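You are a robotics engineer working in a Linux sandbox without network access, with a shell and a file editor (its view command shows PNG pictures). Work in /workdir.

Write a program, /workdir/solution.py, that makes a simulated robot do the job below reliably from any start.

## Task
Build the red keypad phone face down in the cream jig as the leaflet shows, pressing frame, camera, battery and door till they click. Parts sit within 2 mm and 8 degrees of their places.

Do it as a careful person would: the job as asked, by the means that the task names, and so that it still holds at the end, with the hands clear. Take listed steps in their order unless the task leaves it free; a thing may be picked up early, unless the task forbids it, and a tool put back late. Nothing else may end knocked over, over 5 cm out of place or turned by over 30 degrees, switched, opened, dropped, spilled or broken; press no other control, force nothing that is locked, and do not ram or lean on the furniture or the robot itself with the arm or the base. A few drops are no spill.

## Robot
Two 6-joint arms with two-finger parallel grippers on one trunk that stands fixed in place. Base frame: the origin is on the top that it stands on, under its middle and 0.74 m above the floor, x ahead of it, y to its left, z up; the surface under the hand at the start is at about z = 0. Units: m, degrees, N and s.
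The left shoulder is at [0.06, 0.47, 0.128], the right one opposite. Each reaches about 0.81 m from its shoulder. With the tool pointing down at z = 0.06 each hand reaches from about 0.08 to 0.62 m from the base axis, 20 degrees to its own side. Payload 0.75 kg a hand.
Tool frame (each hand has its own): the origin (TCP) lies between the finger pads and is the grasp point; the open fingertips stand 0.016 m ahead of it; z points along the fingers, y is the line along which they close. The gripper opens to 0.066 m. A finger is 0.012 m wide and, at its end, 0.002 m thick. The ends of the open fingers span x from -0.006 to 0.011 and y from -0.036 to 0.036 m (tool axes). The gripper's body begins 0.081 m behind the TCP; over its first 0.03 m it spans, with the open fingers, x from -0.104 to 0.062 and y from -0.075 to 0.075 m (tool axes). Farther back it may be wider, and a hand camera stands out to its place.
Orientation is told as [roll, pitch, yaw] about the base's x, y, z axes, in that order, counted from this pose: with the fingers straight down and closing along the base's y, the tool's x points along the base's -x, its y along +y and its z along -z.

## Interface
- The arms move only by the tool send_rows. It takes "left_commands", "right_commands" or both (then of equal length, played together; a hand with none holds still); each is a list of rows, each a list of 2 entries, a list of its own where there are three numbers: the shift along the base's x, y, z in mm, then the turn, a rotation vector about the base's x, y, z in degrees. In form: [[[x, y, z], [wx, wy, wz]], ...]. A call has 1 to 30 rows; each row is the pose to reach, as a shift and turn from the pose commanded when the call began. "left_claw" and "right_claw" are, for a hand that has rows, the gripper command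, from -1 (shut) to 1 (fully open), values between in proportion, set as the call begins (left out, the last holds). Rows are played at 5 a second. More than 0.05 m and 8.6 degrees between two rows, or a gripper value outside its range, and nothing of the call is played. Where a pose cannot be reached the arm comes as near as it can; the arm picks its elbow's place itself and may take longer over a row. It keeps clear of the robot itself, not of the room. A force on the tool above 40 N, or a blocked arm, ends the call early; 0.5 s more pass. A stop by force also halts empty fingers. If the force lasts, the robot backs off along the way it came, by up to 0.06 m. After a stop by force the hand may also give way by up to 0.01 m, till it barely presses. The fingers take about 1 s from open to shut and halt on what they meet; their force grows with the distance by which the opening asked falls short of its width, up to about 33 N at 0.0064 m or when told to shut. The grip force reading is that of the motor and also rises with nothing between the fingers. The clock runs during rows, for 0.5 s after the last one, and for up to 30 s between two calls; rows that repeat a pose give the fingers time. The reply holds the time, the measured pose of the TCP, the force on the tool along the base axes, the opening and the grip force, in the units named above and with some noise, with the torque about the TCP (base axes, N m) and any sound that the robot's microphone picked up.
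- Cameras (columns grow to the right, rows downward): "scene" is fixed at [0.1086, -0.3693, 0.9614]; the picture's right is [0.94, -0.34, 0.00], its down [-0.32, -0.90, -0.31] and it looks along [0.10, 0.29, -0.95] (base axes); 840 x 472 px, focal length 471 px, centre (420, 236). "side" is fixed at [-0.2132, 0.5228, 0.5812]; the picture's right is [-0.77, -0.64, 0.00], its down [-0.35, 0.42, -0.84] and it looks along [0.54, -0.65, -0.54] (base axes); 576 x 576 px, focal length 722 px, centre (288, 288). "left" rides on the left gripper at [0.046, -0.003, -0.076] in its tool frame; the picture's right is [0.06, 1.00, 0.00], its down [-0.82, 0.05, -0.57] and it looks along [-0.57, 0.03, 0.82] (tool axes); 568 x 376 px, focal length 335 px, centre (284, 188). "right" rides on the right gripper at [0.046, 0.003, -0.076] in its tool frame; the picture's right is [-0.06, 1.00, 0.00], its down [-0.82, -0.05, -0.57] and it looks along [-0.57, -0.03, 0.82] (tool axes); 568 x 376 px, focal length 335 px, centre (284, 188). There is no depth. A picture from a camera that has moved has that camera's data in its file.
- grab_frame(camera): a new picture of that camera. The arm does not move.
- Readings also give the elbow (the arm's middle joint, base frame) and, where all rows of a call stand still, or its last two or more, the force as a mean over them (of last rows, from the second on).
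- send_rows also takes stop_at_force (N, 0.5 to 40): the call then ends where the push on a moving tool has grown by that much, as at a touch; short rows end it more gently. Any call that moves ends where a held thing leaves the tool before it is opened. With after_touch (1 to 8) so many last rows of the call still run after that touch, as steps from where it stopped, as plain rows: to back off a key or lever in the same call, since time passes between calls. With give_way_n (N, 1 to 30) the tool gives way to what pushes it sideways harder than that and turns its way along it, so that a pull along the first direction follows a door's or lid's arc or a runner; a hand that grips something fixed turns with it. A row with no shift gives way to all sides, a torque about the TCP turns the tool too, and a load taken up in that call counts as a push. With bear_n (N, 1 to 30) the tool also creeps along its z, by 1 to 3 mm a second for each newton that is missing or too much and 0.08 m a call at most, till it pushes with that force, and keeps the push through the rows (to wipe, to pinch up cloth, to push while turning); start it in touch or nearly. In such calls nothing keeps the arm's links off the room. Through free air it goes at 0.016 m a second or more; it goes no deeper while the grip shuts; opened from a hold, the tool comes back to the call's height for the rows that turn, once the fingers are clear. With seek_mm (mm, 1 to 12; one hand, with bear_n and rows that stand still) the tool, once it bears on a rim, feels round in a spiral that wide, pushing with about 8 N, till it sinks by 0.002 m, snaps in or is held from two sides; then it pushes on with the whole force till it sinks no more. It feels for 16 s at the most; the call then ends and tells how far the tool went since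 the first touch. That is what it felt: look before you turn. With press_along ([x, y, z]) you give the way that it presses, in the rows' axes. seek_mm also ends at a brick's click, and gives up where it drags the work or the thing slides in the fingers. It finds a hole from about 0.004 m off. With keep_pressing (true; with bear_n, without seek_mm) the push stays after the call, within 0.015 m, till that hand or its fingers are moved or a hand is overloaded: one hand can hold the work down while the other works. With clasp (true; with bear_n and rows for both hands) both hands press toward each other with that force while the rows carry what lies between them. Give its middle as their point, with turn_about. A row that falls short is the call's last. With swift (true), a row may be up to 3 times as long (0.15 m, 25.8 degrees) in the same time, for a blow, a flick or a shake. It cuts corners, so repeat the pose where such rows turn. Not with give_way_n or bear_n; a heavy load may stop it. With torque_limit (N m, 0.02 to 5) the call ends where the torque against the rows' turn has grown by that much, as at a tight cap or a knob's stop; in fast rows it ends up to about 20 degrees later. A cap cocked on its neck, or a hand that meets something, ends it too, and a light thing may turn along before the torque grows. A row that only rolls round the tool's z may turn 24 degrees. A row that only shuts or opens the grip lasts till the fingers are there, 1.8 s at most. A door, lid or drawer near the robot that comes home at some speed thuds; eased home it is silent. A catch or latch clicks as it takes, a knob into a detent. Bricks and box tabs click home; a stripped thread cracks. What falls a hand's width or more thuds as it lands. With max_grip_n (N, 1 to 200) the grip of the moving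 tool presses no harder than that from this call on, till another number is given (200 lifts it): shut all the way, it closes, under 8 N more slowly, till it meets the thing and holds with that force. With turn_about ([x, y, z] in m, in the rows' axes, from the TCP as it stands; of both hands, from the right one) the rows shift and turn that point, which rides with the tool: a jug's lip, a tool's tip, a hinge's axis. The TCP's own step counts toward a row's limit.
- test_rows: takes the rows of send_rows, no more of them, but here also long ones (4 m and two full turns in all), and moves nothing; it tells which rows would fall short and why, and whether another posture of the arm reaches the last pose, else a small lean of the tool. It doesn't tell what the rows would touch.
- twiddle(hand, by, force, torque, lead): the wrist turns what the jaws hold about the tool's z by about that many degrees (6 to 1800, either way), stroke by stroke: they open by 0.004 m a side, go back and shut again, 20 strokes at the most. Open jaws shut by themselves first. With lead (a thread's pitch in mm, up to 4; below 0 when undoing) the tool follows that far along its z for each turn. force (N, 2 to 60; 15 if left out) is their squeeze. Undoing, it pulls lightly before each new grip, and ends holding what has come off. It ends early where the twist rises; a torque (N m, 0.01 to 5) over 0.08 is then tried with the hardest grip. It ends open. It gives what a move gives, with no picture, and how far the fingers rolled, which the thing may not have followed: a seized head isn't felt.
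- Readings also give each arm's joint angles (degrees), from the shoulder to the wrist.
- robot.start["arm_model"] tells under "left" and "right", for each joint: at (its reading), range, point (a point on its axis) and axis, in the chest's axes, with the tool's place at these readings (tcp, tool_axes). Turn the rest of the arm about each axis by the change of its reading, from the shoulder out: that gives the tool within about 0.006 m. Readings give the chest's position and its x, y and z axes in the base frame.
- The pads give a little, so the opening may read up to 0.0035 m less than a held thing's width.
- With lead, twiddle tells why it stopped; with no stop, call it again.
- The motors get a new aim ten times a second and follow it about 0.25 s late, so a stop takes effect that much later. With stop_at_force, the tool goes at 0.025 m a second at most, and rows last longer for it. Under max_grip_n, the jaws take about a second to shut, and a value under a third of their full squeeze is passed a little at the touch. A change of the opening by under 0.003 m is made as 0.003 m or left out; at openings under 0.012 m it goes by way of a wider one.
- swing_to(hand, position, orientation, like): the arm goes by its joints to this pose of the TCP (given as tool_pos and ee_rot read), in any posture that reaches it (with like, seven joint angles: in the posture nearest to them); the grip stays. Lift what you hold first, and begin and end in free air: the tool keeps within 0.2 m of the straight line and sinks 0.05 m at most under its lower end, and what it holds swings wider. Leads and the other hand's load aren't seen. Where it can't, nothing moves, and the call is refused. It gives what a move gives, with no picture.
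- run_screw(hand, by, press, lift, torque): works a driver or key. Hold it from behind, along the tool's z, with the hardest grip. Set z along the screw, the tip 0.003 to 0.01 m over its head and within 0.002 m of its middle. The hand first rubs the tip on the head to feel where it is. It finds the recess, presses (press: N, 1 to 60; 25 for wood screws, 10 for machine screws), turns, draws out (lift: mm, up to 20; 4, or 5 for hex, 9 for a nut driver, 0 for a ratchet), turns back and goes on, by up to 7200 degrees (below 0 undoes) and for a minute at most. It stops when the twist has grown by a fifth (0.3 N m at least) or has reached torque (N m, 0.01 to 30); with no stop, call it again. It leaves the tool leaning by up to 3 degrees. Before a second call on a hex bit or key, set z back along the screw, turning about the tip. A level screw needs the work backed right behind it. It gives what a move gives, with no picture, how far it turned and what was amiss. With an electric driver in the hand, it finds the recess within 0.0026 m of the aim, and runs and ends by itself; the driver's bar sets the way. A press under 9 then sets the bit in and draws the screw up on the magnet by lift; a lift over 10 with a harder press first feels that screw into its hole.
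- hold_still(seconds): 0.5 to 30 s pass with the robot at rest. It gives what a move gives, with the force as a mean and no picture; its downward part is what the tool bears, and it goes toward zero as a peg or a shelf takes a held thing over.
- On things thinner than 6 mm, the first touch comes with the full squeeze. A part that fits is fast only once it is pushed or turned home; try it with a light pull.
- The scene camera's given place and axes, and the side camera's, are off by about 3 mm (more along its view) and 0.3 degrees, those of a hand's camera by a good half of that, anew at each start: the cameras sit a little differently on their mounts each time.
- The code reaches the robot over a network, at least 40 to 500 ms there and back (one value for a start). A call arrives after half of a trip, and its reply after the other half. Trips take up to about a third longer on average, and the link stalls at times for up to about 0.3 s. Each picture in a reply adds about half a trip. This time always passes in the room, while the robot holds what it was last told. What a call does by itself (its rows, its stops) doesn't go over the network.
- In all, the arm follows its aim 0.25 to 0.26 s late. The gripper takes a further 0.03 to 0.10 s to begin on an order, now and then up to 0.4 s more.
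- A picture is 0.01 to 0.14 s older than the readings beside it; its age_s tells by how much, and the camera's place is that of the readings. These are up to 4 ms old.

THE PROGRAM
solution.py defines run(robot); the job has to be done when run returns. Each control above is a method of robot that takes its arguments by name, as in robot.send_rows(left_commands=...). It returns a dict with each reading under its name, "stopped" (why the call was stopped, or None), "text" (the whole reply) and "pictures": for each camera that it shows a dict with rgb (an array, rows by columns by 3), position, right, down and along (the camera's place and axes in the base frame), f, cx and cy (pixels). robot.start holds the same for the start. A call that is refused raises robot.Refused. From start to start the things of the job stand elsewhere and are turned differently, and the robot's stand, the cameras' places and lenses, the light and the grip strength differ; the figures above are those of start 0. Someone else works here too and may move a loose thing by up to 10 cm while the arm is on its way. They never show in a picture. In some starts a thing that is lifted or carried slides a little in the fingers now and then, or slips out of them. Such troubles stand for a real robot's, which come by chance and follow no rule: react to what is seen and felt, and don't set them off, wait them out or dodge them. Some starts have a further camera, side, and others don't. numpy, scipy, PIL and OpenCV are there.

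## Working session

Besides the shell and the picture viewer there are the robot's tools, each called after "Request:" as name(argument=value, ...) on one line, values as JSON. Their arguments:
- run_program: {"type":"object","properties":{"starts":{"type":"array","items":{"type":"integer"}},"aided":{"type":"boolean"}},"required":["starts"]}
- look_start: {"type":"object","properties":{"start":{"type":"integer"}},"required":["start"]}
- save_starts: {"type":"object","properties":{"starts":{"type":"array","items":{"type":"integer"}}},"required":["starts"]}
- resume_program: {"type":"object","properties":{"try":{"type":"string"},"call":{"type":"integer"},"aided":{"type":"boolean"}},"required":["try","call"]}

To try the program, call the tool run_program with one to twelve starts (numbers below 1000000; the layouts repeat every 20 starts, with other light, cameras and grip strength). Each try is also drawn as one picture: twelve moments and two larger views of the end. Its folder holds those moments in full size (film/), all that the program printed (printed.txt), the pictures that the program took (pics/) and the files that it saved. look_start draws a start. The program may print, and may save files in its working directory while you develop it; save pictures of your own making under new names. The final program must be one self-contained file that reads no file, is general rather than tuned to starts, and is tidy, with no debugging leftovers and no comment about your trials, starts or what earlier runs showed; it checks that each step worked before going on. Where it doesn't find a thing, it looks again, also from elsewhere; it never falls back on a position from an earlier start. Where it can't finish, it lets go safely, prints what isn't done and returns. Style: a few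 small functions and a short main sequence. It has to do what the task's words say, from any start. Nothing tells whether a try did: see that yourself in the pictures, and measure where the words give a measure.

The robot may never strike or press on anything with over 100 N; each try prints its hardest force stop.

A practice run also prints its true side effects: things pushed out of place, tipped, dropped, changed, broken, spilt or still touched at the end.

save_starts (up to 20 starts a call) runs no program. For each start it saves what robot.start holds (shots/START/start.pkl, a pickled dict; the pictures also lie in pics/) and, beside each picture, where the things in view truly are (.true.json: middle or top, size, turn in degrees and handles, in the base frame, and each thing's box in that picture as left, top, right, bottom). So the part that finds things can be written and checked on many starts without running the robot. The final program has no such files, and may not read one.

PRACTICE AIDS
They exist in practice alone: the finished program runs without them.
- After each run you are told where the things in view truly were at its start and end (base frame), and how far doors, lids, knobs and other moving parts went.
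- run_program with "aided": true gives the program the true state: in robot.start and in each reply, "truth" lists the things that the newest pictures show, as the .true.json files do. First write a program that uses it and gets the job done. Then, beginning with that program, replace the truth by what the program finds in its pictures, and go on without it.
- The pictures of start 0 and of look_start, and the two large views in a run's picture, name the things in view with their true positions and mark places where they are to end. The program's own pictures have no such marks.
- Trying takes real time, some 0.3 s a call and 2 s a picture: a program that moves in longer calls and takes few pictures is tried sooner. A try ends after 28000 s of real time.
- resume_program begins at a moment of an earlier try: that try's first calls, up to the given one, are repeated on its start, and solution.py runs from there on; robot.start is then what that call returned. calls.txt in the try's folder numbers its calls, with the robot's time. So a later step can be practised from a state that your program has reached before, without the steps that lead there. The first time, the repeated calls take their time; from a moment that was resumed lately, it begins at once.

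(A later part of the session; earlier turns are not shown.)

```bash
cd /workdir; cat src/a_geo.py src/b_vision.py
```

```text
"""Builds the keypad phone in its jig.  Lengths are in mm, poses are 4 x 4 matrices."""
import contextlib
import copy
import functools
import itertools

import cv2
import numpy as np
from scipy.spatial.transform import Rotation

RAD = np.pi / 180


class Trouble(Exception):
    """A step that could not be done."""


class Setback(Exception):
    """Something went amiss that another attempt may mend."""


# ---------------------------------------------------------------- poses

def pose(place=(0, 0, 0), turn=np.eye(3)):
    T = np.eye(4)
    T[:3, :3], T[:3, 3] = turn, place
    return T


def flat(x=0, y=0, z=0, yaw=0):
    c, s = np.cos(yaw * RAD), np.sin(yaw * RAD)
    return pose((x, y, z), [[c, -s, 0], [s, c, 0], [0, 0, 1]])


def nudge(v):
    """Pose from a shift and a rotation vector in degrees."""
    return pose(v[:3], cv2.Rodrigues(np.array(v[3:6], float) * RAD)[0])


def gap(A, B):
    """Shift and rotation vector in degrees that lead from pose B to pose A."""
    turn = Rotation.from_matrix(A[:3, :3] @ B[:3, :3].T).as_rotvec(degrees=True)
    return np.r_[A[:3, 3] - B[:3, 3], turn]


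def inv(T):
    return pose(-T[:3, 3] @ T[:3, :3], T[:3, :3].T)


def carry(T, points):
    return np.asarray(points, float) @ T[:3, :3].T + T[:3, 3]


def heading(T):
    return np.arctan2(T[1, 0], T[0, 0]) / RAD


def raised(T, by):
    return flat(z=by) @ T


def wrap(angle, period=360):
    return (angle + period / 2) % period - period / 2


def norm(v):
    return np.linalg.norm(v, axis=-1)


# ---------------------------------------------------------------- edges of things
# An edge sample is a row: point, height of the point when its side faces the camera,
# direction along the edge (counter-clockwise), and the colour change from inside to outside.

LIGHTER, DARKER = (1, 1, 1), (-1, -1, -1)
FROM_RED, TO_RED, FROM_GOLD, FROM_BLUE = (-1, 1, .3), (1, -.5, -.5), (-.6, -1, .6), (1, .3, -.6)


def samples(points, directions, change, foot=None):
    change = np.tile(np.array(change) / norm(change), (len(points), 1))
    low = points[:, 2] if foot is None else np.full(len(points), foot)
    return np.c_[points, low, directions / norm(directions)[:, None], change]


def line(a, b, change, foot=None, count=None):
    a, b = np.array(a, float), np.array(b, float)
    count = count or max(2, round(norm(b - a) / 1.6))
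    steps = (np.arange(count)[:, None] + .5) / count
    return samples(a + (b - a) * steps, np.tile(b - a, (count, 1)), change, foot)


def disc(x, y, z, radius, change, foot=None, count=16):
    a = (np.arange(count) + .5) * 2 * np.pi / count
    c, s = np.cos(a), np.sin(a)
    return samples(np.c_[x + radius * c, y + radius * s, z + 0 * a], np.c_[-s, c, 0 * a], change, foot)


def panel(x, y, z, length, width, change, corner=.6, foot=None):
    a, b, c = length / 2, width / 2, corner
    sides = [((c - a, -b), (a - c, -b)), ((a, c - b), (a, b - c)), ((a - c, b), (c - a, b)), ((-a, b - c), (-a, c - b))]
    rows = [line((x + p[0], y + p[1], z), (x + q[0], y + q[1], z), change, foot) for p, q in sides]
    if corner > 3:
        ring = disc(x, y, z, corner, change, foot)
        ring[:, :2] += np.sign(ring[:, :2] - (x, y)) * (a - c, b - c)
        rows.append(ring)
    return np.vstack(rows)



def moved(edges, T):
    points = carry(T, edges[:, :3])
    return np.c_[points, edges[:, 3] + points[:, 2] - edges[:, 2], edges[:, 4:7] @ T[:3, :3].T, edges[:, 7:]]


# ---------------------------------------------------------------- seeing

def camera_pose(picture):
    axes = np.transpose([picture["right"], picture["down"], picture["along"]])
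    return pose(1000 * np.array(picture["position"]), Rotation.from_matrix(axes).as_matrix())


class View:
    """A picture, the pose of its camera, and the pixels in which nothing is in the way."""

    def __init__(self, picture):
        self.image = cv2.GaussianBlur(np.asarray(picture["rgb"], "f4") / 255, (0, 0), .5)
        self.focal, self.centre = picture["f"], np.array([picture["cx"], picture["cy"]]) - .5
        self.pose = camera_pose(picture)
        self.clear = np.zeros(self.image.shape[:2], "f4")
        self.clear[3:-3, 3:-3] = 1

    def pixels(self, seen):
        """Pixels of points that are given in the camera's axes."""
        return seen[..., :2] / np.maximum(seen[..., 2:], 1) * self.focal + self.centre

    def without(self, *bodies):
        """This view, blind to what lies behind convex bodies given by their corners."""
        view = copy.copy(self)
        view.clear = self.clear.copy()
        for corners in bodies:
            outline = cv2.convexHull(np.int32(np.round(self.pixels(carry(inv(self.pose), corners)))))
            cv2.fillConvexPoly(view.clear, outline, 0)
            cv2.polylines(view.clear, [outline], True, 0, 5)
        return view


def lookup(image, pixels, how=cv2.INTER_CUBIC):
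    return cv2.remap(image, np.float32(pixels), None, how)


def facing(edges, eye):
    """The edge points as they show from a place: a side that faces it shows its foot."""
    near = (eye[0] - edges[:, 0]) * edges[:, 5] > (eye[1] - edges[:, 1]) * edges[:, 4]
    return np.c_[edges[:, :2], np.where(near, edges[:, 3], edges[:, 2])]


def trace(view, edges, T, reach):
    """Looks across each edge of a thing at T, in the camera's axes, for its colour change.

    Gives the offsets in pixels, their slopes with the thing's pose, and which are shown and found."""
    points = facing(edges, inv(T)[:3, 3])
    seen = carry(T, points)
    at = view.pixels(seen)
    along = view.pixels(carry(T, points + .1 * edges[:, 4:7])) - at
    along /= norm(along)[:, None] + 1e-9
    across = along[:, ::-1] * (-1, 1)
    steps = np.arange(-reach - 1, reach + 1.01, .25)
    strip = at[:, None] + across[:, None] * steps[:, None]
    colours = sum(lookup(view.image, strip + k * along[:, None]) for k in (-.8, 0, .8)) / 3
    level = np.einsum("nsc,nc->ns", colours, edges[:, 7:])
    rise = level[:, 4:] - level[:, :-4]
    a, b, c, steps = rise[:, :-2], rise[:, 1:-1], rise[:, 2:], steps[3:-3]
    merit = b * (b >= a) * (b > c) * np.exp(-(steps / reach) ** 2)
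    best = np.arange(len(edges)), merit.argmax(1)
    offset = steps[best[1]] + np.clip((a - c)[best] / (2 * (a - 2 * b + c)[best] - 1e-9), -.5, .5) / 4
    shown = (lookup(view.clear, at[None], cv2.INTER_LINEAR)[0] > .99) & (seen[:, 2] > 20)
    slope = np.c_[across * view.focal, -np.sum(across * (at - view.centre), 1)] / seen[:, 2:] @ T[:3, :3]
    faint = np.clip(.05 * colours.mean((1, 2)), .006, .015)
    return offset, np.c_[slope, np.cross(points, slope) * RAD], shown, shown & (merit[best] > faint)


def local_gap(A, B):
    return gap(inv(B) @ A, np.eye(4))


class Sighting:
    """The pose of a thing in one view, fitted to its edges from a guess with a known spread."""

    def __init__(self, view, edges, guess, spread, reaches=(4, 3, 2, 1.5, 1.5)):
        start = T = inv(view.pose) @ guess
        prior = np.diag(1. / np.square(spread))
        for reach in reaches:
            offset, slope, shown, found = trace(view, edges, T, reach)
            step = np.zeros(6)
            for _ in range(5):
                weight = found / (1 + ((offset - slope @ step) / max(.5, .3 * reach)) ** 2) ** 2 * 4
                firm, pull = slope.T * weight @ slope, slope.T * weight @ offset
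                step = np.linalg.solve(firm + prior, pull - prior @ local_gap(T, start))
            T = T @ nudge(step)
        self.seen, self.pose = T, view.pose @ T
        self.shown = shown.mean()
        self.score = np.sum(found & (abs(offset - slope @ step) < .7)) / max(shown.sum(), 16)
        ray = inv(T)[:3, 3] / np.ptp(edges[:, :2], axis=0).max()
        doubt = np.diag([.13, .13, .13, .08, .08, .04]) ** 2
        doubt[:3, :3] += np.outer(ray, ray) * .2 ** 2
        soften = np.linalg.inv(np.eye(6) + firm @ doubt)
        self.firm, self.pull = soften @ firm, soften @ (pull - firm @ step)


def adjust(sightings, predict, spread):
    """The unknowns, each about 0 within its spread, with which predict() best gives the sightings."""
    def misses(x):
        return np.array([local_gap(T, s.seen) for T, s in zip(predict(x), sightings)])

    x, prior = np.zeros(len(spread)), np.diag(1. / np.square(spread))
    for _ in range(4):
        miss = misses(x)
        slopes = np.stack([(misses(x + d) - miss) / .01 for d in .01 * np.eye(len(x))], -1)
        firm = prior + sum(J.T @ s.firm @ J for J, s in zip(slopes, sightings))
        pull = sum(J.T @ (s.pull - s.firm @ m) for J, m, s in zip(slopes, miss, sightings))
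        x = x + np.linalg.solve(firm, pull - prior @ x)
    return x


def search(view, edges, near, radius, sweep=360):
    """Slides and turns a thing's edges over the level of the pose near; gives the best score and pose."""
    size, level = norm(edges[:, :2]).max(), np.median(edges[:, 2])
    eye = (inv(near) @ view.pose)[:3, 3]
    cell = max(norm(eye) / view.focal, size / 45, radius / 250)
    count, rim = int(radius / cell), int(1.3 * size / cell) + 4
    axis = cell * np.arange(-count - rim, count + rim + 1)
    ground = np.stack([*np.meshgrid(axis, axis), np.full((len(axis),) * 2, level)], -1)
    at = view.pixels(carry(inv(view.pose) @ near, ground))
    blur = .5 * cell * view.focal / norm(eye)
    plan, clear = lookup(cv2.GaussianBlur(view.image, (0, 0), blur), at), lookup(view.clear, at, cv2.INTER_LINEAR)

    @functools.cache
    def response(change, way):
        shade = plan @ np.float32(change)
        gx, gy = cv2.Sobel(shade, -1, 1, 0, scale=1 / 8), cv2.Sobel(shade, -1, 0, 1, scale=1 / 8)
        steep = np.hypot(gx, gy) + 1e-6
        agree = (gx * float(np.cos(way * np.pi / 8)) + gy * float(np.sin(way * np.pi / 8))) / steep
        return cv2.GaussianBlur(agree * agree * agree * steep / (steep + .015) * clear, (0, 0), .6)

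    edges, side, best = edges[::len(edges) // 250 + 1], 2 * count + 1, (-1, near)
    turns = int(sweep * RAD * size / cell / 1.5) + 1
    for yaw in sweep * ((np.arange(turns) + .5) / turns - .5):
        points = carry(flat(yaw=yaw), facing(edges, carry(flat(yaw=-yaw), eye)))
        points += (eye - points) * (level - points[:, 2:]) / (eye[2] - points[:, 2:])
        ways = np.round((np.arctan2(-edges[:, 4], edges[:, 5]) + yaw * RAD) * 8 / np.pi) % 16
        total = np.zeros((side, side), "f4")
        for (u, v), way, change in zip(np.int32(np.round(points[:, :2] / cell)) + rim, ways, edges[:, 7:]):
            total += response(tuple(change), way)[v:v + side, u:u + side]
        _, top, _, (u, v) = cv2.minMaxLoc(total)
        if top / len(edges) > best[0]:
            best = top / len(edges), near @ flat(cell * (u - count), cell * (v - count), 0, yaw)
    return best
```

```bash
cd /workdir; cat src/c_parts.py
```

```text
# ---------------------------------------------------------------- the kit
# A thing's origin is the middle of its underside (the jig's: of its top); x points to the phone's top end.

class Thing:
    def __init__(self, name, size, edges, period=360):
        self.name, self.size, self.edges, self.period = name, np.array(size, float), np.vstack(edges), period
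        self.marks = np.vstack(edges[1:]) if size[0] < 20 else self.edges    # what shows against any ground
        self.pose = None        # where it was last seen
        self.built = None       # its pose on the jig, once it is in
        self.offset = np.eye(4)  # its pose on its seat
        self.post = None        # its place on the small parts' rest

    def corners(self, T):
        return carry(T, np.array(list(itertools.product((-.5, .5), (-.5, .5), (0, 1)))) * self.size)

    def goes(self, base, seat, rim, tips, top, grip=9, click=False):
        """Its seat on another thing, and the height over it at which all is clear of the seat's rim; how
        high on it the fingertips hold it, and how hard; how high its middle is, where they press it."""
        self.base, self.seat, self.rim, self.click = base, flat(*seat), rim, click
        self.tips, self.top, self.grip = tips, top, grip
        return self


def board_outline(z=1):
    corners = [(-44, -21.4), (47.5, -21.4), (47.5, -16), (53, -16), (53, 16), (47.5, 16), (47.5, 21.4),
               (-44, 21.4), (-44, 16), (-53, 16), (-53, -16), (-44, -16)]
    return [line((*a, z), (*b, z), (1, -1, 0), 0) for a, b in zip(corners, corners[1:] + corners[:1])]


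def kit():
    """The jig, and the parts in the leaflet's order."""
    three, gold_edge = (-1, 0, 1), (-1, -.8, -.2)
    jig = Thing("jig", (146, 70, 4), [
        panel(0, 0, 0, 146, 70, (-1, -.6, -.3), 5.2),
        *(disc(67.5 * i, 29 * j, 1, 2.85, (1, 0, -1), count=12) for i in (-1, 1) for j in (-1, 1))], 180)
    housing = Thing("front housing", (112, 48, 5), [
        panel(0, 0, 4.2, 111.8, 47.9, FROM_RED, 5.5, 1.5), panel(21.9, 0, 2.3, 37.9, 30.9, TO_RED),
        *(panel(7.7 * i - 37.55, 11.35 * j + .15, 2.3, 6.3, 10, TO_RED, 1.5) for i in range(5) for j in three)])
    display = Thing("display", (41, 34, 2.7), [
        panel(0, 0, 2.7, 41, 34, DARKER, 1.5, 0), line((-19, -9.1, 2.7), (-9, -9.1, 2.7), (0, .5, 1)),
        line((-7.9, -8, 2.7), (-7.9, 8, 2.7), (0, .5, 1)), line((-9, 9.1, 2.7), (-19, 9.1, 2.7), (0, .5, 1))])
    keymat = Thing("keymat", (40, 36.2, 2.7), [
        panel(0, 0, 2.7, 40, 36.2, DARKER, 2), disc(14.6, 0, 3.1, 5, (1, 1, .5)),
        *(disc(7.7 * i - 15.6, 11.35 * j, 3.1, 1.3, LIGHTER, count=6) for i in range(4) for j in three)])
    microphone = Thing("microphone", (8, 8, 3), [
        panel(0, 0, 2.85, 8, 8, FROM_BLUE, 1.2, .55), disc(0, 0, 3.2, 2.2, (-1, -.2, 1))], 90)
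    earpiece = Thing("earpiece", (7, 12, 3), [
        panel(0, 0, 2.7, 7, 12, (1, .7, .3), 1.2, .45), panel(0, 0, 3.2, 4.7, 8.35, gold_edge, .3)], 180)
    board = Thing("circuit board", (106, 42.8, 2.4), [
        *board_outline(), panel(22, 0, 2.3, 28, 38, DARKER), panel(-19, 0, 1.9, 14, 16, (0, 1, 0), foot=1),
        panel(-49.5, 0, 2.4, 5.9, 7.9, DARKER)])
    frame = Thing("middle frame", (112, 48, 7), [
        panel(0, 0, 6, 111.8, 47.7, LIGHTER, 5.5, 0), panel(0, 0, 7.3, 29.7, 19.7, DARKER, 2),
        *(panel(3 * i - 5, 2.53 * j, 6.15, 3.3, 1.5, gold_edge, .3) for i in (-1, 1) for j in three),
        *(disc(26.5, 9.4 + 3.5 * j, 9.3, 1, gold_edge, count=4) for j in three)])
    camera = Thing("camera", (9, 9, 5), [
        panel(0, 0, 3.9, 9, 9, (1, .3, -1.2), .8, .5), disc(0, 0, 6, 1.76, (1, .7, -1.7), count=24)], 90)
    motor = Thing("vibration motor", (10, 10, 3), [
        disc(0, 0, 2.85, 4.93, (-.5, -.8, -1), count=20), disc(0, 0, 3.2, 3.32, (-.2, 0, 1))], 0)
    speaker = Thing("loudspeaker", (17.8, 17.8, 4.5), [
        disc(0, 0, 3.5, 8.95, (1, .7, .3), .75, 28), disc(0, 0, 4.6, 6, DARKER, count=24)], 0)
    sim = Thing("SIM card", (25, 15, .8), [
        panel(0, 0, .8, 25, 15, FROM_GOLD, 2.9, 0), panel(-8.56, 0, .8, 5, 13, FROM_BLUE)])
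    battery = Thing("battery", (53, 34, 4.6), [
        panel(-2.3, 0, 4.6, 48.4, 34, DARKER), line((26.5, -16, 4.6), (26.5, 3, 4.6), (1, .6, 0), 0),
        *(panel(25.1, 9.5 + 3.5 * j, 4.6, 3.25, 2.35, gold_edge, .4) for j in three)])
    door = Thing("battery door", (112, 48, 7.5), [
        panel(0, 0, 5.8, 112, 48, FROM_RED, 5.5, 0), disc(42.4, 0, 7.6, 4.9, (0, -1, -1)),
        disc(42.4, 0, 7.6, 3.7, LIGHTER), *(panel(3 * i - 48.4, -9, 7.7, 1.3, 12, TO_RED, .3) for i in range(5))])
    for part, post in ((earpiece, (-50, -82)), (microphone, (0, -82)), (camera, (50, -82)), (speaker, (-50, -8)),
                       (motor, (5, -8)), (sim, (55, -8)), (battery, (0, 70))):
        part.post = flat(*post)
    return jig, [
        housing.goes(jig, (0, 0, 0), rim=4, tips=.3, top=4.2, grip=14),
        display.goes(housing, (22, 0, 1.85), rim=2.9, tips=-.9, top=3.3),
        keymat.goes(housing, (-22, 0, 1.75), rim=3, tips=-.6, top=3.5, grip=6),
        microphone.goes(housing, (-49, 0, 1.7), rim=3, tips=-.9, top=3.5),
        earpiece.goes(housing, (49, 0, 1.7), rim=3, tips=-.9, top=3.5),
        board.goes(housing, (0, 0, 5.9), rim=2, tips=-1.1, top=1),
        frame.goes(housing, (0, 0, 4), rim=4.8, tips=1.8, top=6, grip=16, click=True),
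        camera.goes(frame, (42, 0, 6), rim=3, tips=-.9, top=6, click=True),
        motor.goes(frame, (-41, 12, 6), rim=3, tips=-.7, top=3),
        speaker.goes(frame, (-41, -9, 6), rim=3, tips=-.5, top=4.6),
        sim.goes(frame, (0, 0, 5.9), rim=2.2, tips=-1.1, top=.6, grip=5),
        battery.goes(frame, (0, 0, 7.4), rim=2.6, tips=-.6, top=4.6, grip=14, click=True),
        door.goes(frame, (0, 0, 6), rim=4.3, tips=1.5, top=7.5, grip=14, click=True)]
```

```bash
cd /workdir; cat src/d_arm.py
```

```text
# ---------------------------------------------------------------- an arm
# The hand's origin lies between the ends of the fingers.  With the fingers straight down its z is up,
# they close along its y, and its camera rides on the -x side.

HAND = pose((3.4, 0, 16), np.diag([-1., 1, -1]))
JOINTS = [0, 1, 3, 4, 5, 6]
OPEN, CRUISE, TOE = 66, 42, 4.85
SPRINGS = np.array([43, 265, 227, 10.4, 37, 10.4]) * RAD    # N m a degree
# How far the command lies from a joint that turns down (row 0) or up (row 1), for its load.
PLAY = np.array([[-.36, -1.65, -1.15, -.1, -.15, -.25], [.38, -.3, -.05, .1, .15, .25]])
BLADE = np.array([(-TOE, -.1, 0), (TOE, -.1, 0), (30, 6.9, 69), (-TOE, 2, 0), (-14.5, 22.9, 48)])
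KNUCKLE = np.array([(-16, 9, 46), (-16, 60, 46), (33, 6, 66), (33, 60, 66)])
BULK = np.array([(x, y, z) for x, w, z in ((0, 38, 0), (-62, 75, 97), (107, 75, 97)) for y in (-w, w)])


def finger(points, opening, side):
    return (points + (0, opening / 2, 0)) * (1, side, 1)


def finger_edges(opening):
    rows = []
    for side in (1, -1):
        toe, heel, root, corner, ridge = finger(BLADE, opening, side)
        for a, b, count in ((toe, heel, 10), (heel, .7 * root + .3 * heel, 20), (.6 * ridge + .4 * corner, corner, 14)):
            rows.append(line(*(a, b)[::side], LIGHTER, count=count)[1:-1])
    return np.vstack(rows)


def lowest(T):
    """The height of the fingertips' lower corner, for a hand at T."""
    return T[2, 3] - TOE * abs(T[2, 0])


def intrusion(T):
    """How far a hand at T reaches toward the pole in the robot's middle and the leaflet at the back."""
    points = carry(T, np.vstack([BULK, (BULK[2:] + BULK[[3, 5, 2, 4]]) / 2]))
    return max(0, np.max(70 - norm(points[:, :2]))) * 3 + max(0, np.max(points[:, 0] - 440 - .45 * points[:, 2]))


class Arm:
    """Joint angles are as the motors read them.  error holds what the six joints, the camera's mount
    (shift and turn) and the lean of the arm's foot are off by."""

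    def __init__(self, robot, side):
        self.robot, self.side, self.sign = robot, side, 1 if side == "left" else -1
        model, chest = robot.start["arm_model"][side], np.array(robot.start["chest position"])
        self.q = self.home = np.array(model["at"])[JOINTS]
        self.limits = np.array(model["range"])[JOINTS].T
        self.points = 1000 * (np.array(model["point"])[JOINTS] + chest)
        self.axes = np.array(model["axis"])[JOINTS]
        self.axes /= norm(self.axes)[:, None]
        turn = Rotation.from_matrix(np.transpose(model["tool_axes"])).as_matrix()
        self.end = pose(1000 * (model["tcp"] + chest), turn) @ HAND
        self.mount = inv(self.end) @ camera_pose(robot.start["pictures"][side])
        self.error, self.play, self.pitches, self.clicks = np.zeros(14), PLAY.copy(), [], 0
        self.read(robot.start)
        self.command = self.q + self.play.mean(0) * self.load(self.q)

    def chain(self, q):
        """The hand's pose at these joint angles, and its shift and turn for a degree of each."""
        T, points, axes = np.eye(4), [], []
        for point, axis, angle in zip(self.points, self.axes, q - self.home):
            points.append(carry(T, point))
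            axes.append(T[:3, :3] @ axis)
            turn = cv2.Rodrigues(axis * angle * RAD)[0]
            T = T @ pose(point - turn @ point, turn)
        T = T @ self.end
        return T, np.c_[np.cross(axes, T[:3, 3] - points) * RAD, axes].T

    def invert(self, T, q):
        for _ in range(30):
            now, J = self.chain(q)
            miss = gap(T, now)
            if abs(miss).max() < .002:
                break
            step = np.linalg.solve(J.T @ J + .003 * np.eye(6), J.T @ miss)
            q = np.clip(q + step * min(1, 20 / abs(step).max()), *self.limits)
        return q

    def foot(self, error):
        return nudge((*self.points[0], *error[12:], 0)) @ pose(-self.points[0])

    def hand_at(self, q, error=None):
        error = self.error if error is None else error
        return self.foot(error) @ self.chain(q + error[:6])[0]

    def camera_at(self, q, error):
        return self.hand_at(q, error) @ self.mount @ nudge(error[6:12])

    @property
    def hand(self):
        return self.hand_at(self.q)

    def bearing(self, place):
        return np.arctan2(*(place[:2] - self.points[0, :2])[::-1]) / RAD

    def joints(self, T):
        """The joint angles for a pose of the hand, or None where it is out of easy reach."""
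        bearing, T = self.bearing(T[:3, 3]), inv(self.foot(self.error)) @ T
        q = self.invert(T, np.array([-self.sign * bearing, 10, 90, 0, 80, self.sign * wrap(heading(T) - bearing)]))
        fits = norm(gap(T, self.chain(q)[0])) < .1 and 25 < q[2] < 160 and 15 < q[4] < 121 and abs(q[5]) < 165
        return q - self.error[:6] if fits else None

    def load(self, q):
        upper = self.points[2] - self.points[1]
        elbow = 306 * np.sin(np.arctan2(norm(upper[:2]), upper[2]) + (q[1] - self.home[1]) * RAD)
        reach = norm(self.hand_at(q)[:2, 3] - self.points[0, :2])
        return np.array([1, max(reach, 200) / 400, np.clip((reach - elbow) / 300, .6, 1.1), 1, 1, 1])

    def read(self, reply):
        self.reply, key = reply, self.side + "_"
        turn = Rotation.from_euler("xyz", reply[key + "ee_rot"], degrees=True).as_matrix() @ HAND[:3, :3]
        T = pose(1000 * np.array(reply[key + "tool_pos"]), turn) @ HAND
        q = np.array(reply[key + "joint angles"])[JOINTS]
        now, J = self.chain(q)
        self.q = q + np.linalg.solve(J.T @ J + np.eye(6), J.T @ gap(T, now))
        self.opening = 1000 * reply[key + "gripper_width"]
        self.clicks += any("heard" in line and ("snap" in line or "click" in line) for line in reply["text"].split("\n"))

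    def send(self, path, opening=None, **options):
        """Plays hand poses, as the motors would read them."""
        if opening is not None:
            options[self.side + "_claw"] = float(np.clip(2 * opening / OPEN - 1, -1, 1))
        for first in range(0, len(path), 30):
            part, start = path[first:first + 30], self.chain(self.command)[0] @ inv(HAND)
            rows = [gap(T @ inv(HAND), start).reshape(2, 3).tolist() for T in part]
            self.read(self.robot.send_rows(**{self.side + "_commands": rows}, **options))
            if self.reply["stopped"]:
                self.command = self.q
                raise Setback(self.reply["stopped"])
            self.command = self.invert(part[-1], self.q)

    def leg(self, start, end, pace):
        """Poses between two sets of joint angles, eased at both ends and never sagging below the line."""
        low, high = self.chain(start)[0][2, 3], self.chain(end)[0][2, 3]
        for count in itertools.count(1):
            shares = np.cumsum(np.minimum(np.minimum(np.arange(count) + 1, count - np.arange(count)), 2.5))
            path = [self.chain(start)[0]]
            for share in shares / shares[-1]:
                T = self.chain(start + share * (end - start))[0]
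                path.append(raised(T, max(0, low + share * (high - low) - T[2, 3])))
            steps = np.array([gap(a, b) for a, b in zip(path, path[1:])])
            if norm(steps[:, :3]).max() < pace and norm(steps[:, 3:]).max() < 8:
                return path[1:]

    def drive(self, *waypoints, pace=40, rest=0, opening=None):
        """Goes through sets of joint angles, leading each joint by what friction and weight hold it back."""
        path, q, command, self.pitches = [], self.q, self.command, []
        for goal in waypoints:
            lead = np.where(goal > q, self.play[1], self.play[0]) * self.load(goal)
            aim = np.where(abs(goal - q) > .012, goal + lead, command)
            path += self.leg(command, aim, pace)
            q, command = goal, aim
        self.send(path + path[-1:] * rest, opening)

    def travel(self, goal, opening=None):
        """Up, over and down to a pose of the hand."""
        ends = [self.hand, goal]
        if norm(gap(*ends)[:2]) > 15 or norm(gap(*ends)[3:]) > 10:
            ends = [raised(T, CRUISE - T[2, 3]) for T in ends if T[2, 3] < CRUISE - 3] + [goal]
        else:
            ends = [goal]
        if self.joints(goal) is None:
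            raise Trouble("a place is out of the %s arm's reach" % self.side)
        self.drive(*(q for q in map(self.joints, ends) if q is not None), rest=1, opening=opening)

    def near(self, goal, length, within, height, sag=0):
        """Whether the ends of a thing of that length in the hand are so near to where they should be."""
        x, y, z, *turn = gap(self.hand, goal)
        x, y = abs(carry(flat(yaw=-heading(goal)), (x, y, 0))[:2])
        beside = max(x, y + length / 2 * RAD * abs(turn[2]))
        return beside < within and -height - sag < z < height and np.abs(turn).max() < 1.2

    def settle(self, goal, length, within, height, sag=0, tries=24):
        """Works the hand near to a pose.

        The motors' aim scatters whenever it changes, most when the hand is told to turn.  So the hand is
        turned first, and then shifted by short pushes, between which friction holds the joints."""
        for _ in range(tries):
            if self.near(goal, length, within, height, sag):
                return True
            miss = abs(gap(self.hand, goal))
            skew = length / 2 * RAD * miss[5]
            if not self.pitches or skew > .8 * within or miss[3:].max() > 1 or miss[:3].max() > 5:
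                self.turn(goal)
            else:
                self.push(goal[:3, 3], within - skew, height)
        return False

    def turn(self, goal):
        aim = self.invert(inv(self.foot(self.error)) @ goal, self.q + self.error[:6]) - self.error[:6]
        play = self.play * self.load(aim)
        hold = aim + play.mean(0)
        lead = np.where(abs(aim - self.q) > .25, aim + np.where(aim > self.q, play[1], play[0]), hold)
        lead[5] = aim[5] + np.sign(aim - self.q)[5] * .7
        self.send(self.leg(self.command, lead, 8) + [self.chain(hold)[0]] * 4)
        self.pitches = [hold[1] + hold[2] + self.q[4]]

    def push(self, place, within, height):
        """One push toward a place, with the hand's commanded turn, and so its pitch, kept as it is."""
        q, play, pitch = self.q, (self.play * self.load(self.q))[:, :3], np.mean(self.pitches[-4:])
        J, miss = self.chain(q)[1][:3], place - self.hand[:3, 3]
        slack = pitch - q[4] - np.sum((q[:3] + play.mean(0))[1:])
        waist, wrist = np.linalg.solve(J[:2, [0, 4]], miss[:2])
        if abs(miss[2]) < .8 * height and abs(slack - wrist) < .35:
            step, share = np.array([waist, 0, 0]), np.array([0, .6, .4])
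            hold = q[:3] + step + play.mean(0) + share * (slack - wrist)
            pulse = hold - share * .2 * np.sign(wrist) * (abs(wrist) * 3.8 > .6 * within)
        else:
            step = np.linalg.solve(J[:, :3] - np.outer(J[:, 4], (0, 1, 1)), miss - slack * J[:, 4])
            hold = q[:3] + step + play.mean(0)
            pulse = hold - (0, 0, .25 * np.sign(step[1]))
        needed, way = abs(step) > (.09 * within, .03, .1), np.int32(step > 0)
        pulse = np.where(needed, q[:3] + step + play[way, range(3)], pulse)
        turn, kept = self.chain(self.command)[0][:3, :3], self.pitches
        self.send([pose(self.chain(np.r_[a, q[3], pitch - a[1] - a[2], q[5]])[0][:3, 3], turn)
                   for a in (pulse, pulse, hold, hold)])
        short = step - (self.q - q)[:3]
        stuck = short * step > .75 * step ** 2
        self.play[way, range(3)] += needed * np.clip(.35 * short + .04 * np.sign(short) * stuck, -.08, .08)
        self.play = np.clip(self.play, PLAY - .25, PLAY + .25)
        self.pitches = kept + [hold[1] + hold[2] + self.q[4] + .12 * np.tanh(2.5 * np.sum((pulse - hold)[1:]))]

    def bear(self, q, force, rows=6):
        """Winds up the joints' springs so that the fingertips, at these joint angles, exert that force."""
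        wound = self.chain(q + self.error[:6])[1][:3].T @ force / RAD / 1000 / SPRINGS
        play = self.play * self.load(q)
        aim = q + wound + play.mean(0) + np.tanh(wound / .05) * (play[1] - play[0]) / 2
        start = self.command
        self.send([self.chain(start + share * (aim - start))[0] for share in np.arange(1, rows + 1) / rows])

    def lift(self, by=22, opening=None):
        self.drive(self.invert(raised(self.chain(self.q)[0], by), self.q), pace=10, rest=1, opening=opening)

    def fingers(self, opening, **options):
        self.send([self.chain(self.command)[0]], opening, **options)

    def look(self):
        view = View(self.robot.grab_frame(camera=self.side)["pictures"][self.side])
        view.pose = self.camera_at(self.q, self.error)
        hidden = [carry(self.hand, finger(body, self.opening, side)) for body in (BLADE, KNUCKLE) for side in (1, -1)]
        view.bare = view.without()
        return view.without(*hidden)

    def vantage(self, place, distance, yaw=0, pitch=0, roll=0):
        """The hand's pose from which its camera looks at a place; yaw counts from the arm's bearing."""
        turn = Rotation.from_euler("xyz", (roll, pitch, self.bearing(place) + yaw), degrees=True).as_matrix()
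        return pose(place, turn) @ pose(-carry(self.mount, (0, 0, distance)))

    def anchor(self):
        """Sets the robot's command to the one kept here."""
        T = self.chain(self.command)[0]
        with contextlib.suppress(self.robot.Refused):
            self.read(self.robot.swing_to(
                hand=self.side, position=((T @ inv(HAND))[:3, 3] / 1000).tolist(),
                orientation=Rotation.from_matrix(T[:3, :3]).as_euler("xyz", degrees=True).tolist()))

    def park(self):
        """Draws back beside its own shoulder."""
        self.travel(flat(250, 390 * self.sign, 190, -20 * self.sign), OPEN)
        self.anchor()
```

```bash
cd /workdir; cat src/e_task.py
```

```text
# ---------------------------------------------------------------- finding things

REST, TABLE, JIG_TOP = 16, 0, 12
MIDDLE = flat(290, -40, 0, -90)
SPOTS = [flat(x, y) for x in (140, 270, 400) for y in range(-380, 300, 150)]
JIG_VIEWS = [(180, 0, 0, 0), (150, 60, 0, 0), (150, -60, 0, 0), (220, 0, -22, 0), (170, 0, 0, 25),
             (170, 0, 0, -25), (150, 0, 22, 0), (140, 125, 5, 0), (140, -125, 5, 0), (135, 0, 0, 0)]


def level(T, z=None):
    return flat(T[0, 3], T[1, 3], T[2, 3] if z is None else z, heading(T))


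def calibrate(arm, jig):
    """Learns the arm's and its camera's errors, and the jig's pose, from views of the jig and the fingers."""
    angles, jigs, tips = [], [], []
    spread = np.r_[[4] * 6, [2] * 3, [.25] * 3, .5, .5, 8, 8, .3, .02, .02, 2]
    arm.jig = jig.pose

    def predict(x):
        return [inv(arm.camera_at(q, x[:14])) @ jig.pose @ nudge(x[14:]) for q in angles] + \
               [inv(arm.mount @ nudge(x[6:12]))] * len(tips)

    for stance in JIG_VIEWS:
        goal = arm.vantage(arm.jig[:3, 3], *stance)
        if arm.joints(goal) is None or intrusion(goal):
            continue
        arm.travel(goal, OPEN)
        view = arm.look()
        tries = []
        for tilt in itertools.product((0, -4, 4), repeat=2):
            _, guess = search(view, jig.edges, arm.jig @ nudge((0, 0, 0, *tilt, 0)), 50, 24)
            tries.append(Sighting(view, jig.edges, guess, (9, 9, 9, 5, 5, 5), (9, 7, 5, 4, 3, 2, 1.5, 1.5)))
            if tries[-1].score > .85:
                break
        best = max(tries, key=lambda s: s.score)
        if best.score > .7 and best.shown > .4:
            angles.append(arm.q)
            jigs.append(best)
        tip = Sighting(view.bare, finger_edges(arm.opening), arm.hand, (3, 3, 3, .4, .4, .4), (12, 8, 5, 3, 2, 1.5))
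        tips += [tip] if tip.score > .7 else []
        if jigs:
            x = adjust(jigs + tips, predict, spread)
            arm.error, arm.jig = x[:14], jig.pose @ nudge(x[14:])
    if len(jigs) < 4:
        raise Trouble("the %s hand does not see the jig well enough" % arm.side)


class Bench:
    """The two arms, the jig and the parts."""

    def __init__(self, robot):
        self.robot, self.arms, self.busy = robot, [Arm(robot, "left"), Arm(robot, "right")], None
        self.jig, self.parts = kit()
        self.jig.built, self.held = np.eye(4), None

    def use(self, arm):
        """Lets one arm work at a time."""
        if self.busy not in (None, arm):
            self.busy.park()
        self.busy = arm
        return arm

    def overview(self):
        self.use(None)
        return View(self.robot.grab_frame(camera="scene")["pictures"]["scene"])

    def survey(self):
        """Gives the jig and the parts a first place from the scene camera."""
        for arm in self.arms:
            arm.park()
        view = self.overview()
        small = [part for part in self.parts if part.post is not None]
        score, rest = search(view, np.vstack([moved(p.edges, p.post) for p in small]), raised(MIDDLE, REST), 340)
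        for part in small if score > .2 else []:
            part.pose = rest @ part.post
            view = view.without(part.corners(part.pose))
        for thing in [self.jig] + sorted(self.parts, key=lambda p: -p.size[0]):
            if thing.post is None:
                score, T = spot(view, thing, MIDDLE, 340)
                if score > .3:
                    thing.pose, view = T, view.without(thing.corners(T))
        if self.jig.pose is None:
            raise Trouble("the jig is not to be seen")
        self.jig.pose = level(self.jig.pose, JIG_TOP)

    def nearest(self, T):
        return sorted(self.arms, key=lambda arm: norm(arm.points[0, :2] - T[:2, 3]))

    def view_of(self, T, distance, stances, arms=None):
        """A hand's view of a place, from the first stance that is in reach and clear of the room."""
        options = []
        for arm, (rank, stance) in itertools.product(arms or self.nearest(T)[:1], enumerate(stances)):
            goal = arm.vantage(T[:3, 3], distance, *stance)
            goal = raised(goal, max(0, CRUISE - goal[2, 3]))
            if arm.joints(goal) is not None:
                options.append((intrusion(goal) + rank, arm, goal))
        if not options:
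            return None
        _, arm, goal = min(options, key=lambda option: option[0])
        self.use(arm).travel(goal, OPEN)
        return arm.look()

    def leads(self, part):
        """Poses at which a part may lie: where it was last seen, then the best of ever more views."""
        if part.pose is not None:
            yield part.pose
        known = [p.pose for p in self.parts[::-1] if p.pose is not None and p.built is None and p.size[0] < 30]
        around = part.pose if part.pose is not None else known[0] if known else self.jig.pose
        for place in [around, None] + sorted(SPOTS, key=lambda T: norm(gap(T, around)[:2])):
            if place is None:
                view, place, radius = self.overview(), MIDDLE, 340
            else:
                view, radius = self.view_of(place, 240, [(0, 25), (0, 10), (0, -5), (40, 10), (-40, 10)]), 170
            if view:
                score, T = spot(view, part, flat(*place[:2, 3], 0, heading(around)), radius)
                if score > .35:
                    yield T

    def on_phone(self, T):
        return np.all(abs((inv(self.jig.pose) @ T)[:2, 3]) < (66, 32))

    def grasp(self, part, T):
        """The best arm for a part at T and its hand's pose on the part, or twice None.

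        A hand that leans outward keeps the elbow bent, where the arm is steadier."""
        seat, options = self.jig.pose @ part.base.built @ part.seat, [(np.inf, None, None)]
        tips = part.tips
        if self.on_phone(T):
            tips = max(tips, min(seat[2, 3] + part.rim - T[2, 3], part.size[2] - 1.8))
        for arm, turn, lean in itertools.product(self.arms, (0, 180), range(-15, 16, 3)):
            hold = flat(0, 0, tips + TOE * abs(lean) * RAD, turn) @ nudge((0, 0, 0, 0, lean, 0))
            qs = [arm.joints(raised(end @ hold, 25)) for end in (T, seat)]
            if all(q is not None and q[2] > 30 for q in qs):
                strain = 200 / qs[0][2] + 500 / qs[1][2] + sum(abs(q[5]) / 40 + max(0, q[2] - 130) / 10 for q in qs)
                options.append((strain + .25 * abs(lean) + intrusion(T @ hold), arm, hold))
        return min(options, key=lambda option: option[0])[1:]

    def examine(self, part, lead):
        """Looks at a lead from the side and from above.  Tells whether the two views agree on the part."""
        arm, hold = self.grasp(part, lead)
        if not arm:
            return False
        least = .5 if self.on_phone(lead) else .65
        yaw = wrap(heading(lead @ hold) - arm.bearing(lead[:3, 3]))
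        first = self.view_of(lead, 135, [(yaw + k * np.sign(yaw), 0) for k in (-70, 70, -45, 45)] + [(0, -15)], [arm])
        one = first and recognise(first, part, lead, least)
        if not one:
            return False
        part.pose = level(one.pose)
        other, hold = self.grasp(part, part.pose)
        if other is not arm:
            return False
        above = raised(part.pose @ hold, max(18, CRUISE - 4 - part.pose[2, 3] - hold[2, 3]))
        arm.travel(above, min(OPEN, part.size[1] + (7 if self.on_phone(lead) else 16)))
        second = arm.look()
        two = recognise(second, part, one.pose, least)
        if not two:
            return False
        T, score = triangulate(part, [first, second], [one, two])
        askew = norm(T[2, :2]) > 4 * RAD and norm(T[2, :2] * part.size[:2]) > 1.2
        part.pose = level(two.pose) if score < least else T if askew else level(T)
        return score >= least

    def locate(self, part):
        """Finds a part, and ends with the open hand over it."""
        for lead in self.leads(part):
            for _ in range(3):
                part.pose = lead
                if self.examine(part, lead):
                    return
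                if part.pose is lead:
                    break
                lead = part.pose
        raise Trouble("the %s is not to be found" % part.name)

    def pick(self, part):
        """Grips a part and lifts it.  Beside one that lies low, the fingertips first feel for the ground."""
        self.locate(part)
        arm, hold = self.grasp(part, part.pose)
        if arm is not self.busy:
            raise Setback("it lies out of this hand's reach")
        goal = part.pose @ hold
        if part.tips < 0 and part.pose[2, 3] < REST - 2.5 and not self.on_phone(part.pose):
            arm.settle(raised(goal, 2.5), part.size[0], .8, 1)
            arm.bear(arm.joints(raised(goal, -part.tips)), (0, 0, -2))
        else:
            arm.settle(goal, part.size[0], .8, .45)
        arm.fingers(0, max_grip_n=part.grip)
        self.held = inv(arm.hand) @ part.pose
        if self.holds(part):
            arm.lift(12)
        if not self.holds(part):
            raise Setback("the fingers missed it")
        self.held = pose(self.held[:3, 3] * (1, 0, 1), squared(self.held))

    def holds(self, part):
        return self.held is not None and -3 < self.busy.opening - part.size[1] < .5

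    def seat(self, view, part):
        """A part's seat, from what a view shows of the jig and of the part that it goes on."""
        arm, base = self.busy, part.base
        built = [p for p in self.parts if p.built is not None]
        jig = Sighting(view.without(*(p.corners(arm.jig @ p.built) for p in built)), self.jig.edges, arm.jig,
                       (.7, .7, .4, .2, .2, .25), (6, 4, 3, 2, 1.5, 1.5)).pose
        if base is not self.jig:
            seen = Sighting(view.without(*(p.corners(jig @ p.built) for p in built if p.base is base)), base.edges,
                            jig @ base.built, (.3, .3, .15, .02, .02, .3))
            if seen.shown > .1:
                base.built = level(inv(jig) @ seen.pose, base.built[2, 3])
        return jig @ base.built @ part.seat

    def over(self, part, seat):
        """The hand's pose that holds a part, as level as the arm can, just clear of its seat's rim."""
        for tilt in sorted(range(-20, 21), key=abs):
            T = seat @ nudge((0, 0, 0, 0, tilt, 0)) @ inv(self.held)
            T = raised(T, part.rim + max(part.size[0] / 2 * abs(tilt) * RAD, seat[2, 3] - lowest(T)))
            q = self.busy.joints(raised(T, 10))
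            if q is not None and q[2] > 30:
                return T
        raise Trouble("the %s cannot be held over its seat" % part.name)

    def aim(self, part):
        """From one picture: the hand's pose for letting go of a part, as that now sits in the fingers."""
        arm = self.busy
        view = arm.look()
        seen = in_hand(view, part, arm.hand @ self.held)
        self.held = inv(arm.hand) @ seen.pose
        return self.over(part, self.seat(view.without(part.corners(seen.pose)), part))

    def place(self, part):
        """Brings a part over its seat, by as many looks as it takes, and lets it in."""
        arm, length = self.busy, part.size[0] * bool(part.period)
        arm.travel(raised(self.over(part, arm.jig @ part.base.built @ part.seat), 10))
        goal = self.aim(part)
        arm.settle(raised(goal, 3), length, 1, 1.5)
        for _ in range(8):
            arm.settle(goal, length, .3, 1, sag=4, tries=12)
            goal = self.aim(part)
            if arm.clicks or arm.near(goal, length, .4, 1.3, sag=4):
                part.pose, self.held = level(arm.hand @ self.held), None
                arm.fingers(part.size[1] + 5)
                return arm.lift()
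        raise Setback("the hand does not come to rest over the seat")

    def inspect(self, part):
        """Looks at a part's seat with the hand upright.  Gives the seat, and how far the part lies off it."""
        arm = self.busy
        seat = arm.jig @ part.base.built @ part.seat
        stances = [flat(*carry(seat, (0, 0, 27)), heading(arm.hand)) @ nudge((0, 0, 0, 0, lean, 0))
                   for lean in sorted(range(-15, 16, 3), key=abs)]
        goal = next((T for T in stances if (q := arm.joints(T)) is not None and q[2] > 35), arm.hand)
        if norm(gap(goal, arm.hand)[:3]) > 8 or norm(gap(goal, arm.hand)[3:]) > 2:
            arm.travel(goal)
        arm.fingers(OPEN)
        view = arm.look()
        seat = self.seat(view.without(part.corners(seat)), part)
        guesses = seat, search(view, part.edges, seat, 8, min(16, part.period))[1]
        seen = max((Sighting(view, part.edges, T, (2, 2, .5, 1.5, 1.5, 4), (6, 4, 3, 2, 1.5)) for T in guesses),
                   key=lambda sighting: sighting.score)
        if seen.score < .4:
            return seat, np.inf
        miss = abs(local_gap(seen.pose, seat))
        part.pose, part.offset = level(seen.pose), level(inv(seat) @ seen.pose, 0)
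        return seat, max(miss[0], miss[1] + part.size[0] / 2 * RAD * miss[5] * bool(part.period), miss[2] - 1.2)

    def press(self, part, seat):
        """Presses on a part with the shut fingertips, till it clicks if it should.  Tells how high it stands."""
        arm, clicks = self.busy, self.busy.clicks
        arm.fingers(0)
        goal = pose(carry(seat, (0, 0, part.top)), arm.hand[:3, :3])
        goal = raised(goal, min(TOE, part.size[0] / 4) * abs(goal[2, 0]))
        arm.travel(raised(goal, 9))
        arm.settle(raised(goal, 3.5), 0, .8, 1.2)
        q = arm.joints(goal)
        for force in range(4, 32, 4) if part.click else [3]:
            arm.bear(q, (0, 0, -force))
            if arm.clicks > clicks:
                break
        height = gap(arm.hand, goal)[2]
        arm.bear(q, (0, 0, 0))
        arm.lift()
        return height

    def home(self, part):
        """Presses a part that lies in its seat's lead-in.  Tells whether it clicked, or else is right in."""
        seat, miss = self.inspect(part)
        if miss > 1.3 and not self.busy.clicks:
            return False
        height = self.press(part, seat)
        miss = self.inspect(part)[1]
        return self.busy.clicks > 0 if part.click else miss < 1.3 and height < (1.4 if miss < .7 else .8)

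    def recover(self, part):
        """Gets the hand clear after a setback, and notes where a part that left it should be."""
        arm = self.busy
        if self.held is not None and not self.holds(part):
            part.pose, self.held = level(arm.hand @ self.held, min(REST, arm.hand[2, 3])), None
            arm.fingers(min(OPEN, max(arm.opening, part.size[1]) + 6))
        arm.lift(max(3, CRUISE + 10 - arm.hand[2, 3]))
        arm.anchor()

    def fit(self, part):
        """Picks a part, places it, presses it home and checks it; after a setback, goes on from how things stand."""
        placed = False
        for arm in self.arms:
            arm.clicks = 0
        for _ in range(8):
            try:
                if not placed:
                    if not self.holds(part):
                        self.pick(part)
                    self.place(part)
                    placed = True
                if self.home(part):
                    part.built = part.base.built @ part.seat @ part.offset
                    return
                placed = False
            except Setback as setback:
                print("Setback with the %s: %s" % (part.name, setback))
                self.recover(part)
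        raise Trouble("the %s does not go in" % part.name)


def squared(held):
    """The turn of a thing in the hand once the flat fingers have set its sides true."""
    side = np.array([0, np.sign(held[1, 1]), 0])
    along = held[:3, 0] * (1, 0, 1) / norm(held[::2, 0][:2])
    return np.c_[along, side, np.cross(along, side)]


def spot(view, thing, near, radius):
    """The best match of a thing in a wide view, on a rest or on the table."""
    return max((search(view, thing.edges, level(near, z), radius, thing.period) for z in (REST, TABLE)),
               key=lambda match: match[0])


def recognise(view, part, near, least):
    """The best sighting of a part close to a pose, level or leaning, or None."""
    def attempt(T, reach, turn, tilt):
        guess = search(view, part.edges, T, reach, min(turn, part.period))[1]
        seen = Sighting(view, part.edges, guess, (3, 3, 2, tilt, tilt, 4), (6, 4, 3, 2, 1.5, 1.5))
        return seen.score * (seen.shown > .3), seen

    def better(*attempts):
        return max(attempts, key=lambda pair: pair[0])

    best = attempt(near, 15, 30, 1)
    for z in (near[2, 3], REST, TABLE, 8, 24):
        if best[0] < .85:
            score, seen = attempt(level(near, z), 45, 360, 1)
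            best = better(best, (score - .05, seen))
    if best[0] < .8:
        for tilt in itertools.product((-9, 0, 9), repeat=2):
            score, seen = attempt(level(best[1].pose) @ nudge((0, 0, 0, *tilt, 0)), 8, 16, 5)
            best = better(best, (score - .05, seen))
    return best[1] if best[1].score >= least and best[1].shown > .3 else None


def triangulate(part, views, sightings):
    """A part's pose from its sightings in several views, and the worst view's score for it."""
    T = sightings[-1].pose
    for _ in range(2):
        T = T @ nudge(adjust(sightings, lambda x: [inv(view.pose) @ T @ nudge(x) for view in views],
                             (20, 20, 20, 5, 5, 10)))
        sightings = [Sighting(view, part.edges, T, (.5, .5, .5, 1, 1, 1)) for view in views]
    return T, min(seen.score * (norm(local_gap(seen.pose, T)[:3]) < 1.2) for seen in sightings)


def in_hand(view, part, guess):
    """A part's sighting between the fingers, where it may have slid along them or swung."""
    swing = min(1.5, part.size[0] / 25)
    seen = Sighting(view, part.edges, guess, (1.5, .15, .3, .4, swing, .4), (6, 4, 3, 2, 1.5, 1.5))
    if seen.score < .8:
        slid = max((Sighting(view, part.edges, guess @ nudge((x, 0, 0, 0, tilt, 0)), (2, .2, 1.2, .5, 3, .6))
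                    for x in range(-8, 9, 2) for tilt in range(-12, 13, 4)), key=lambda sighting: sighting.score)
        if slid.score > seen.score + .15:
            return slid
    return seen


def run(robot):
    bench = Bench(robot)
    bench.survey()
    for arm in bench.arms[::-1]:
        calibrate(bench.use(arm), bench.jig)
    for part in bench.parts:
        bench.fit(part)
    bench.use(None)
```

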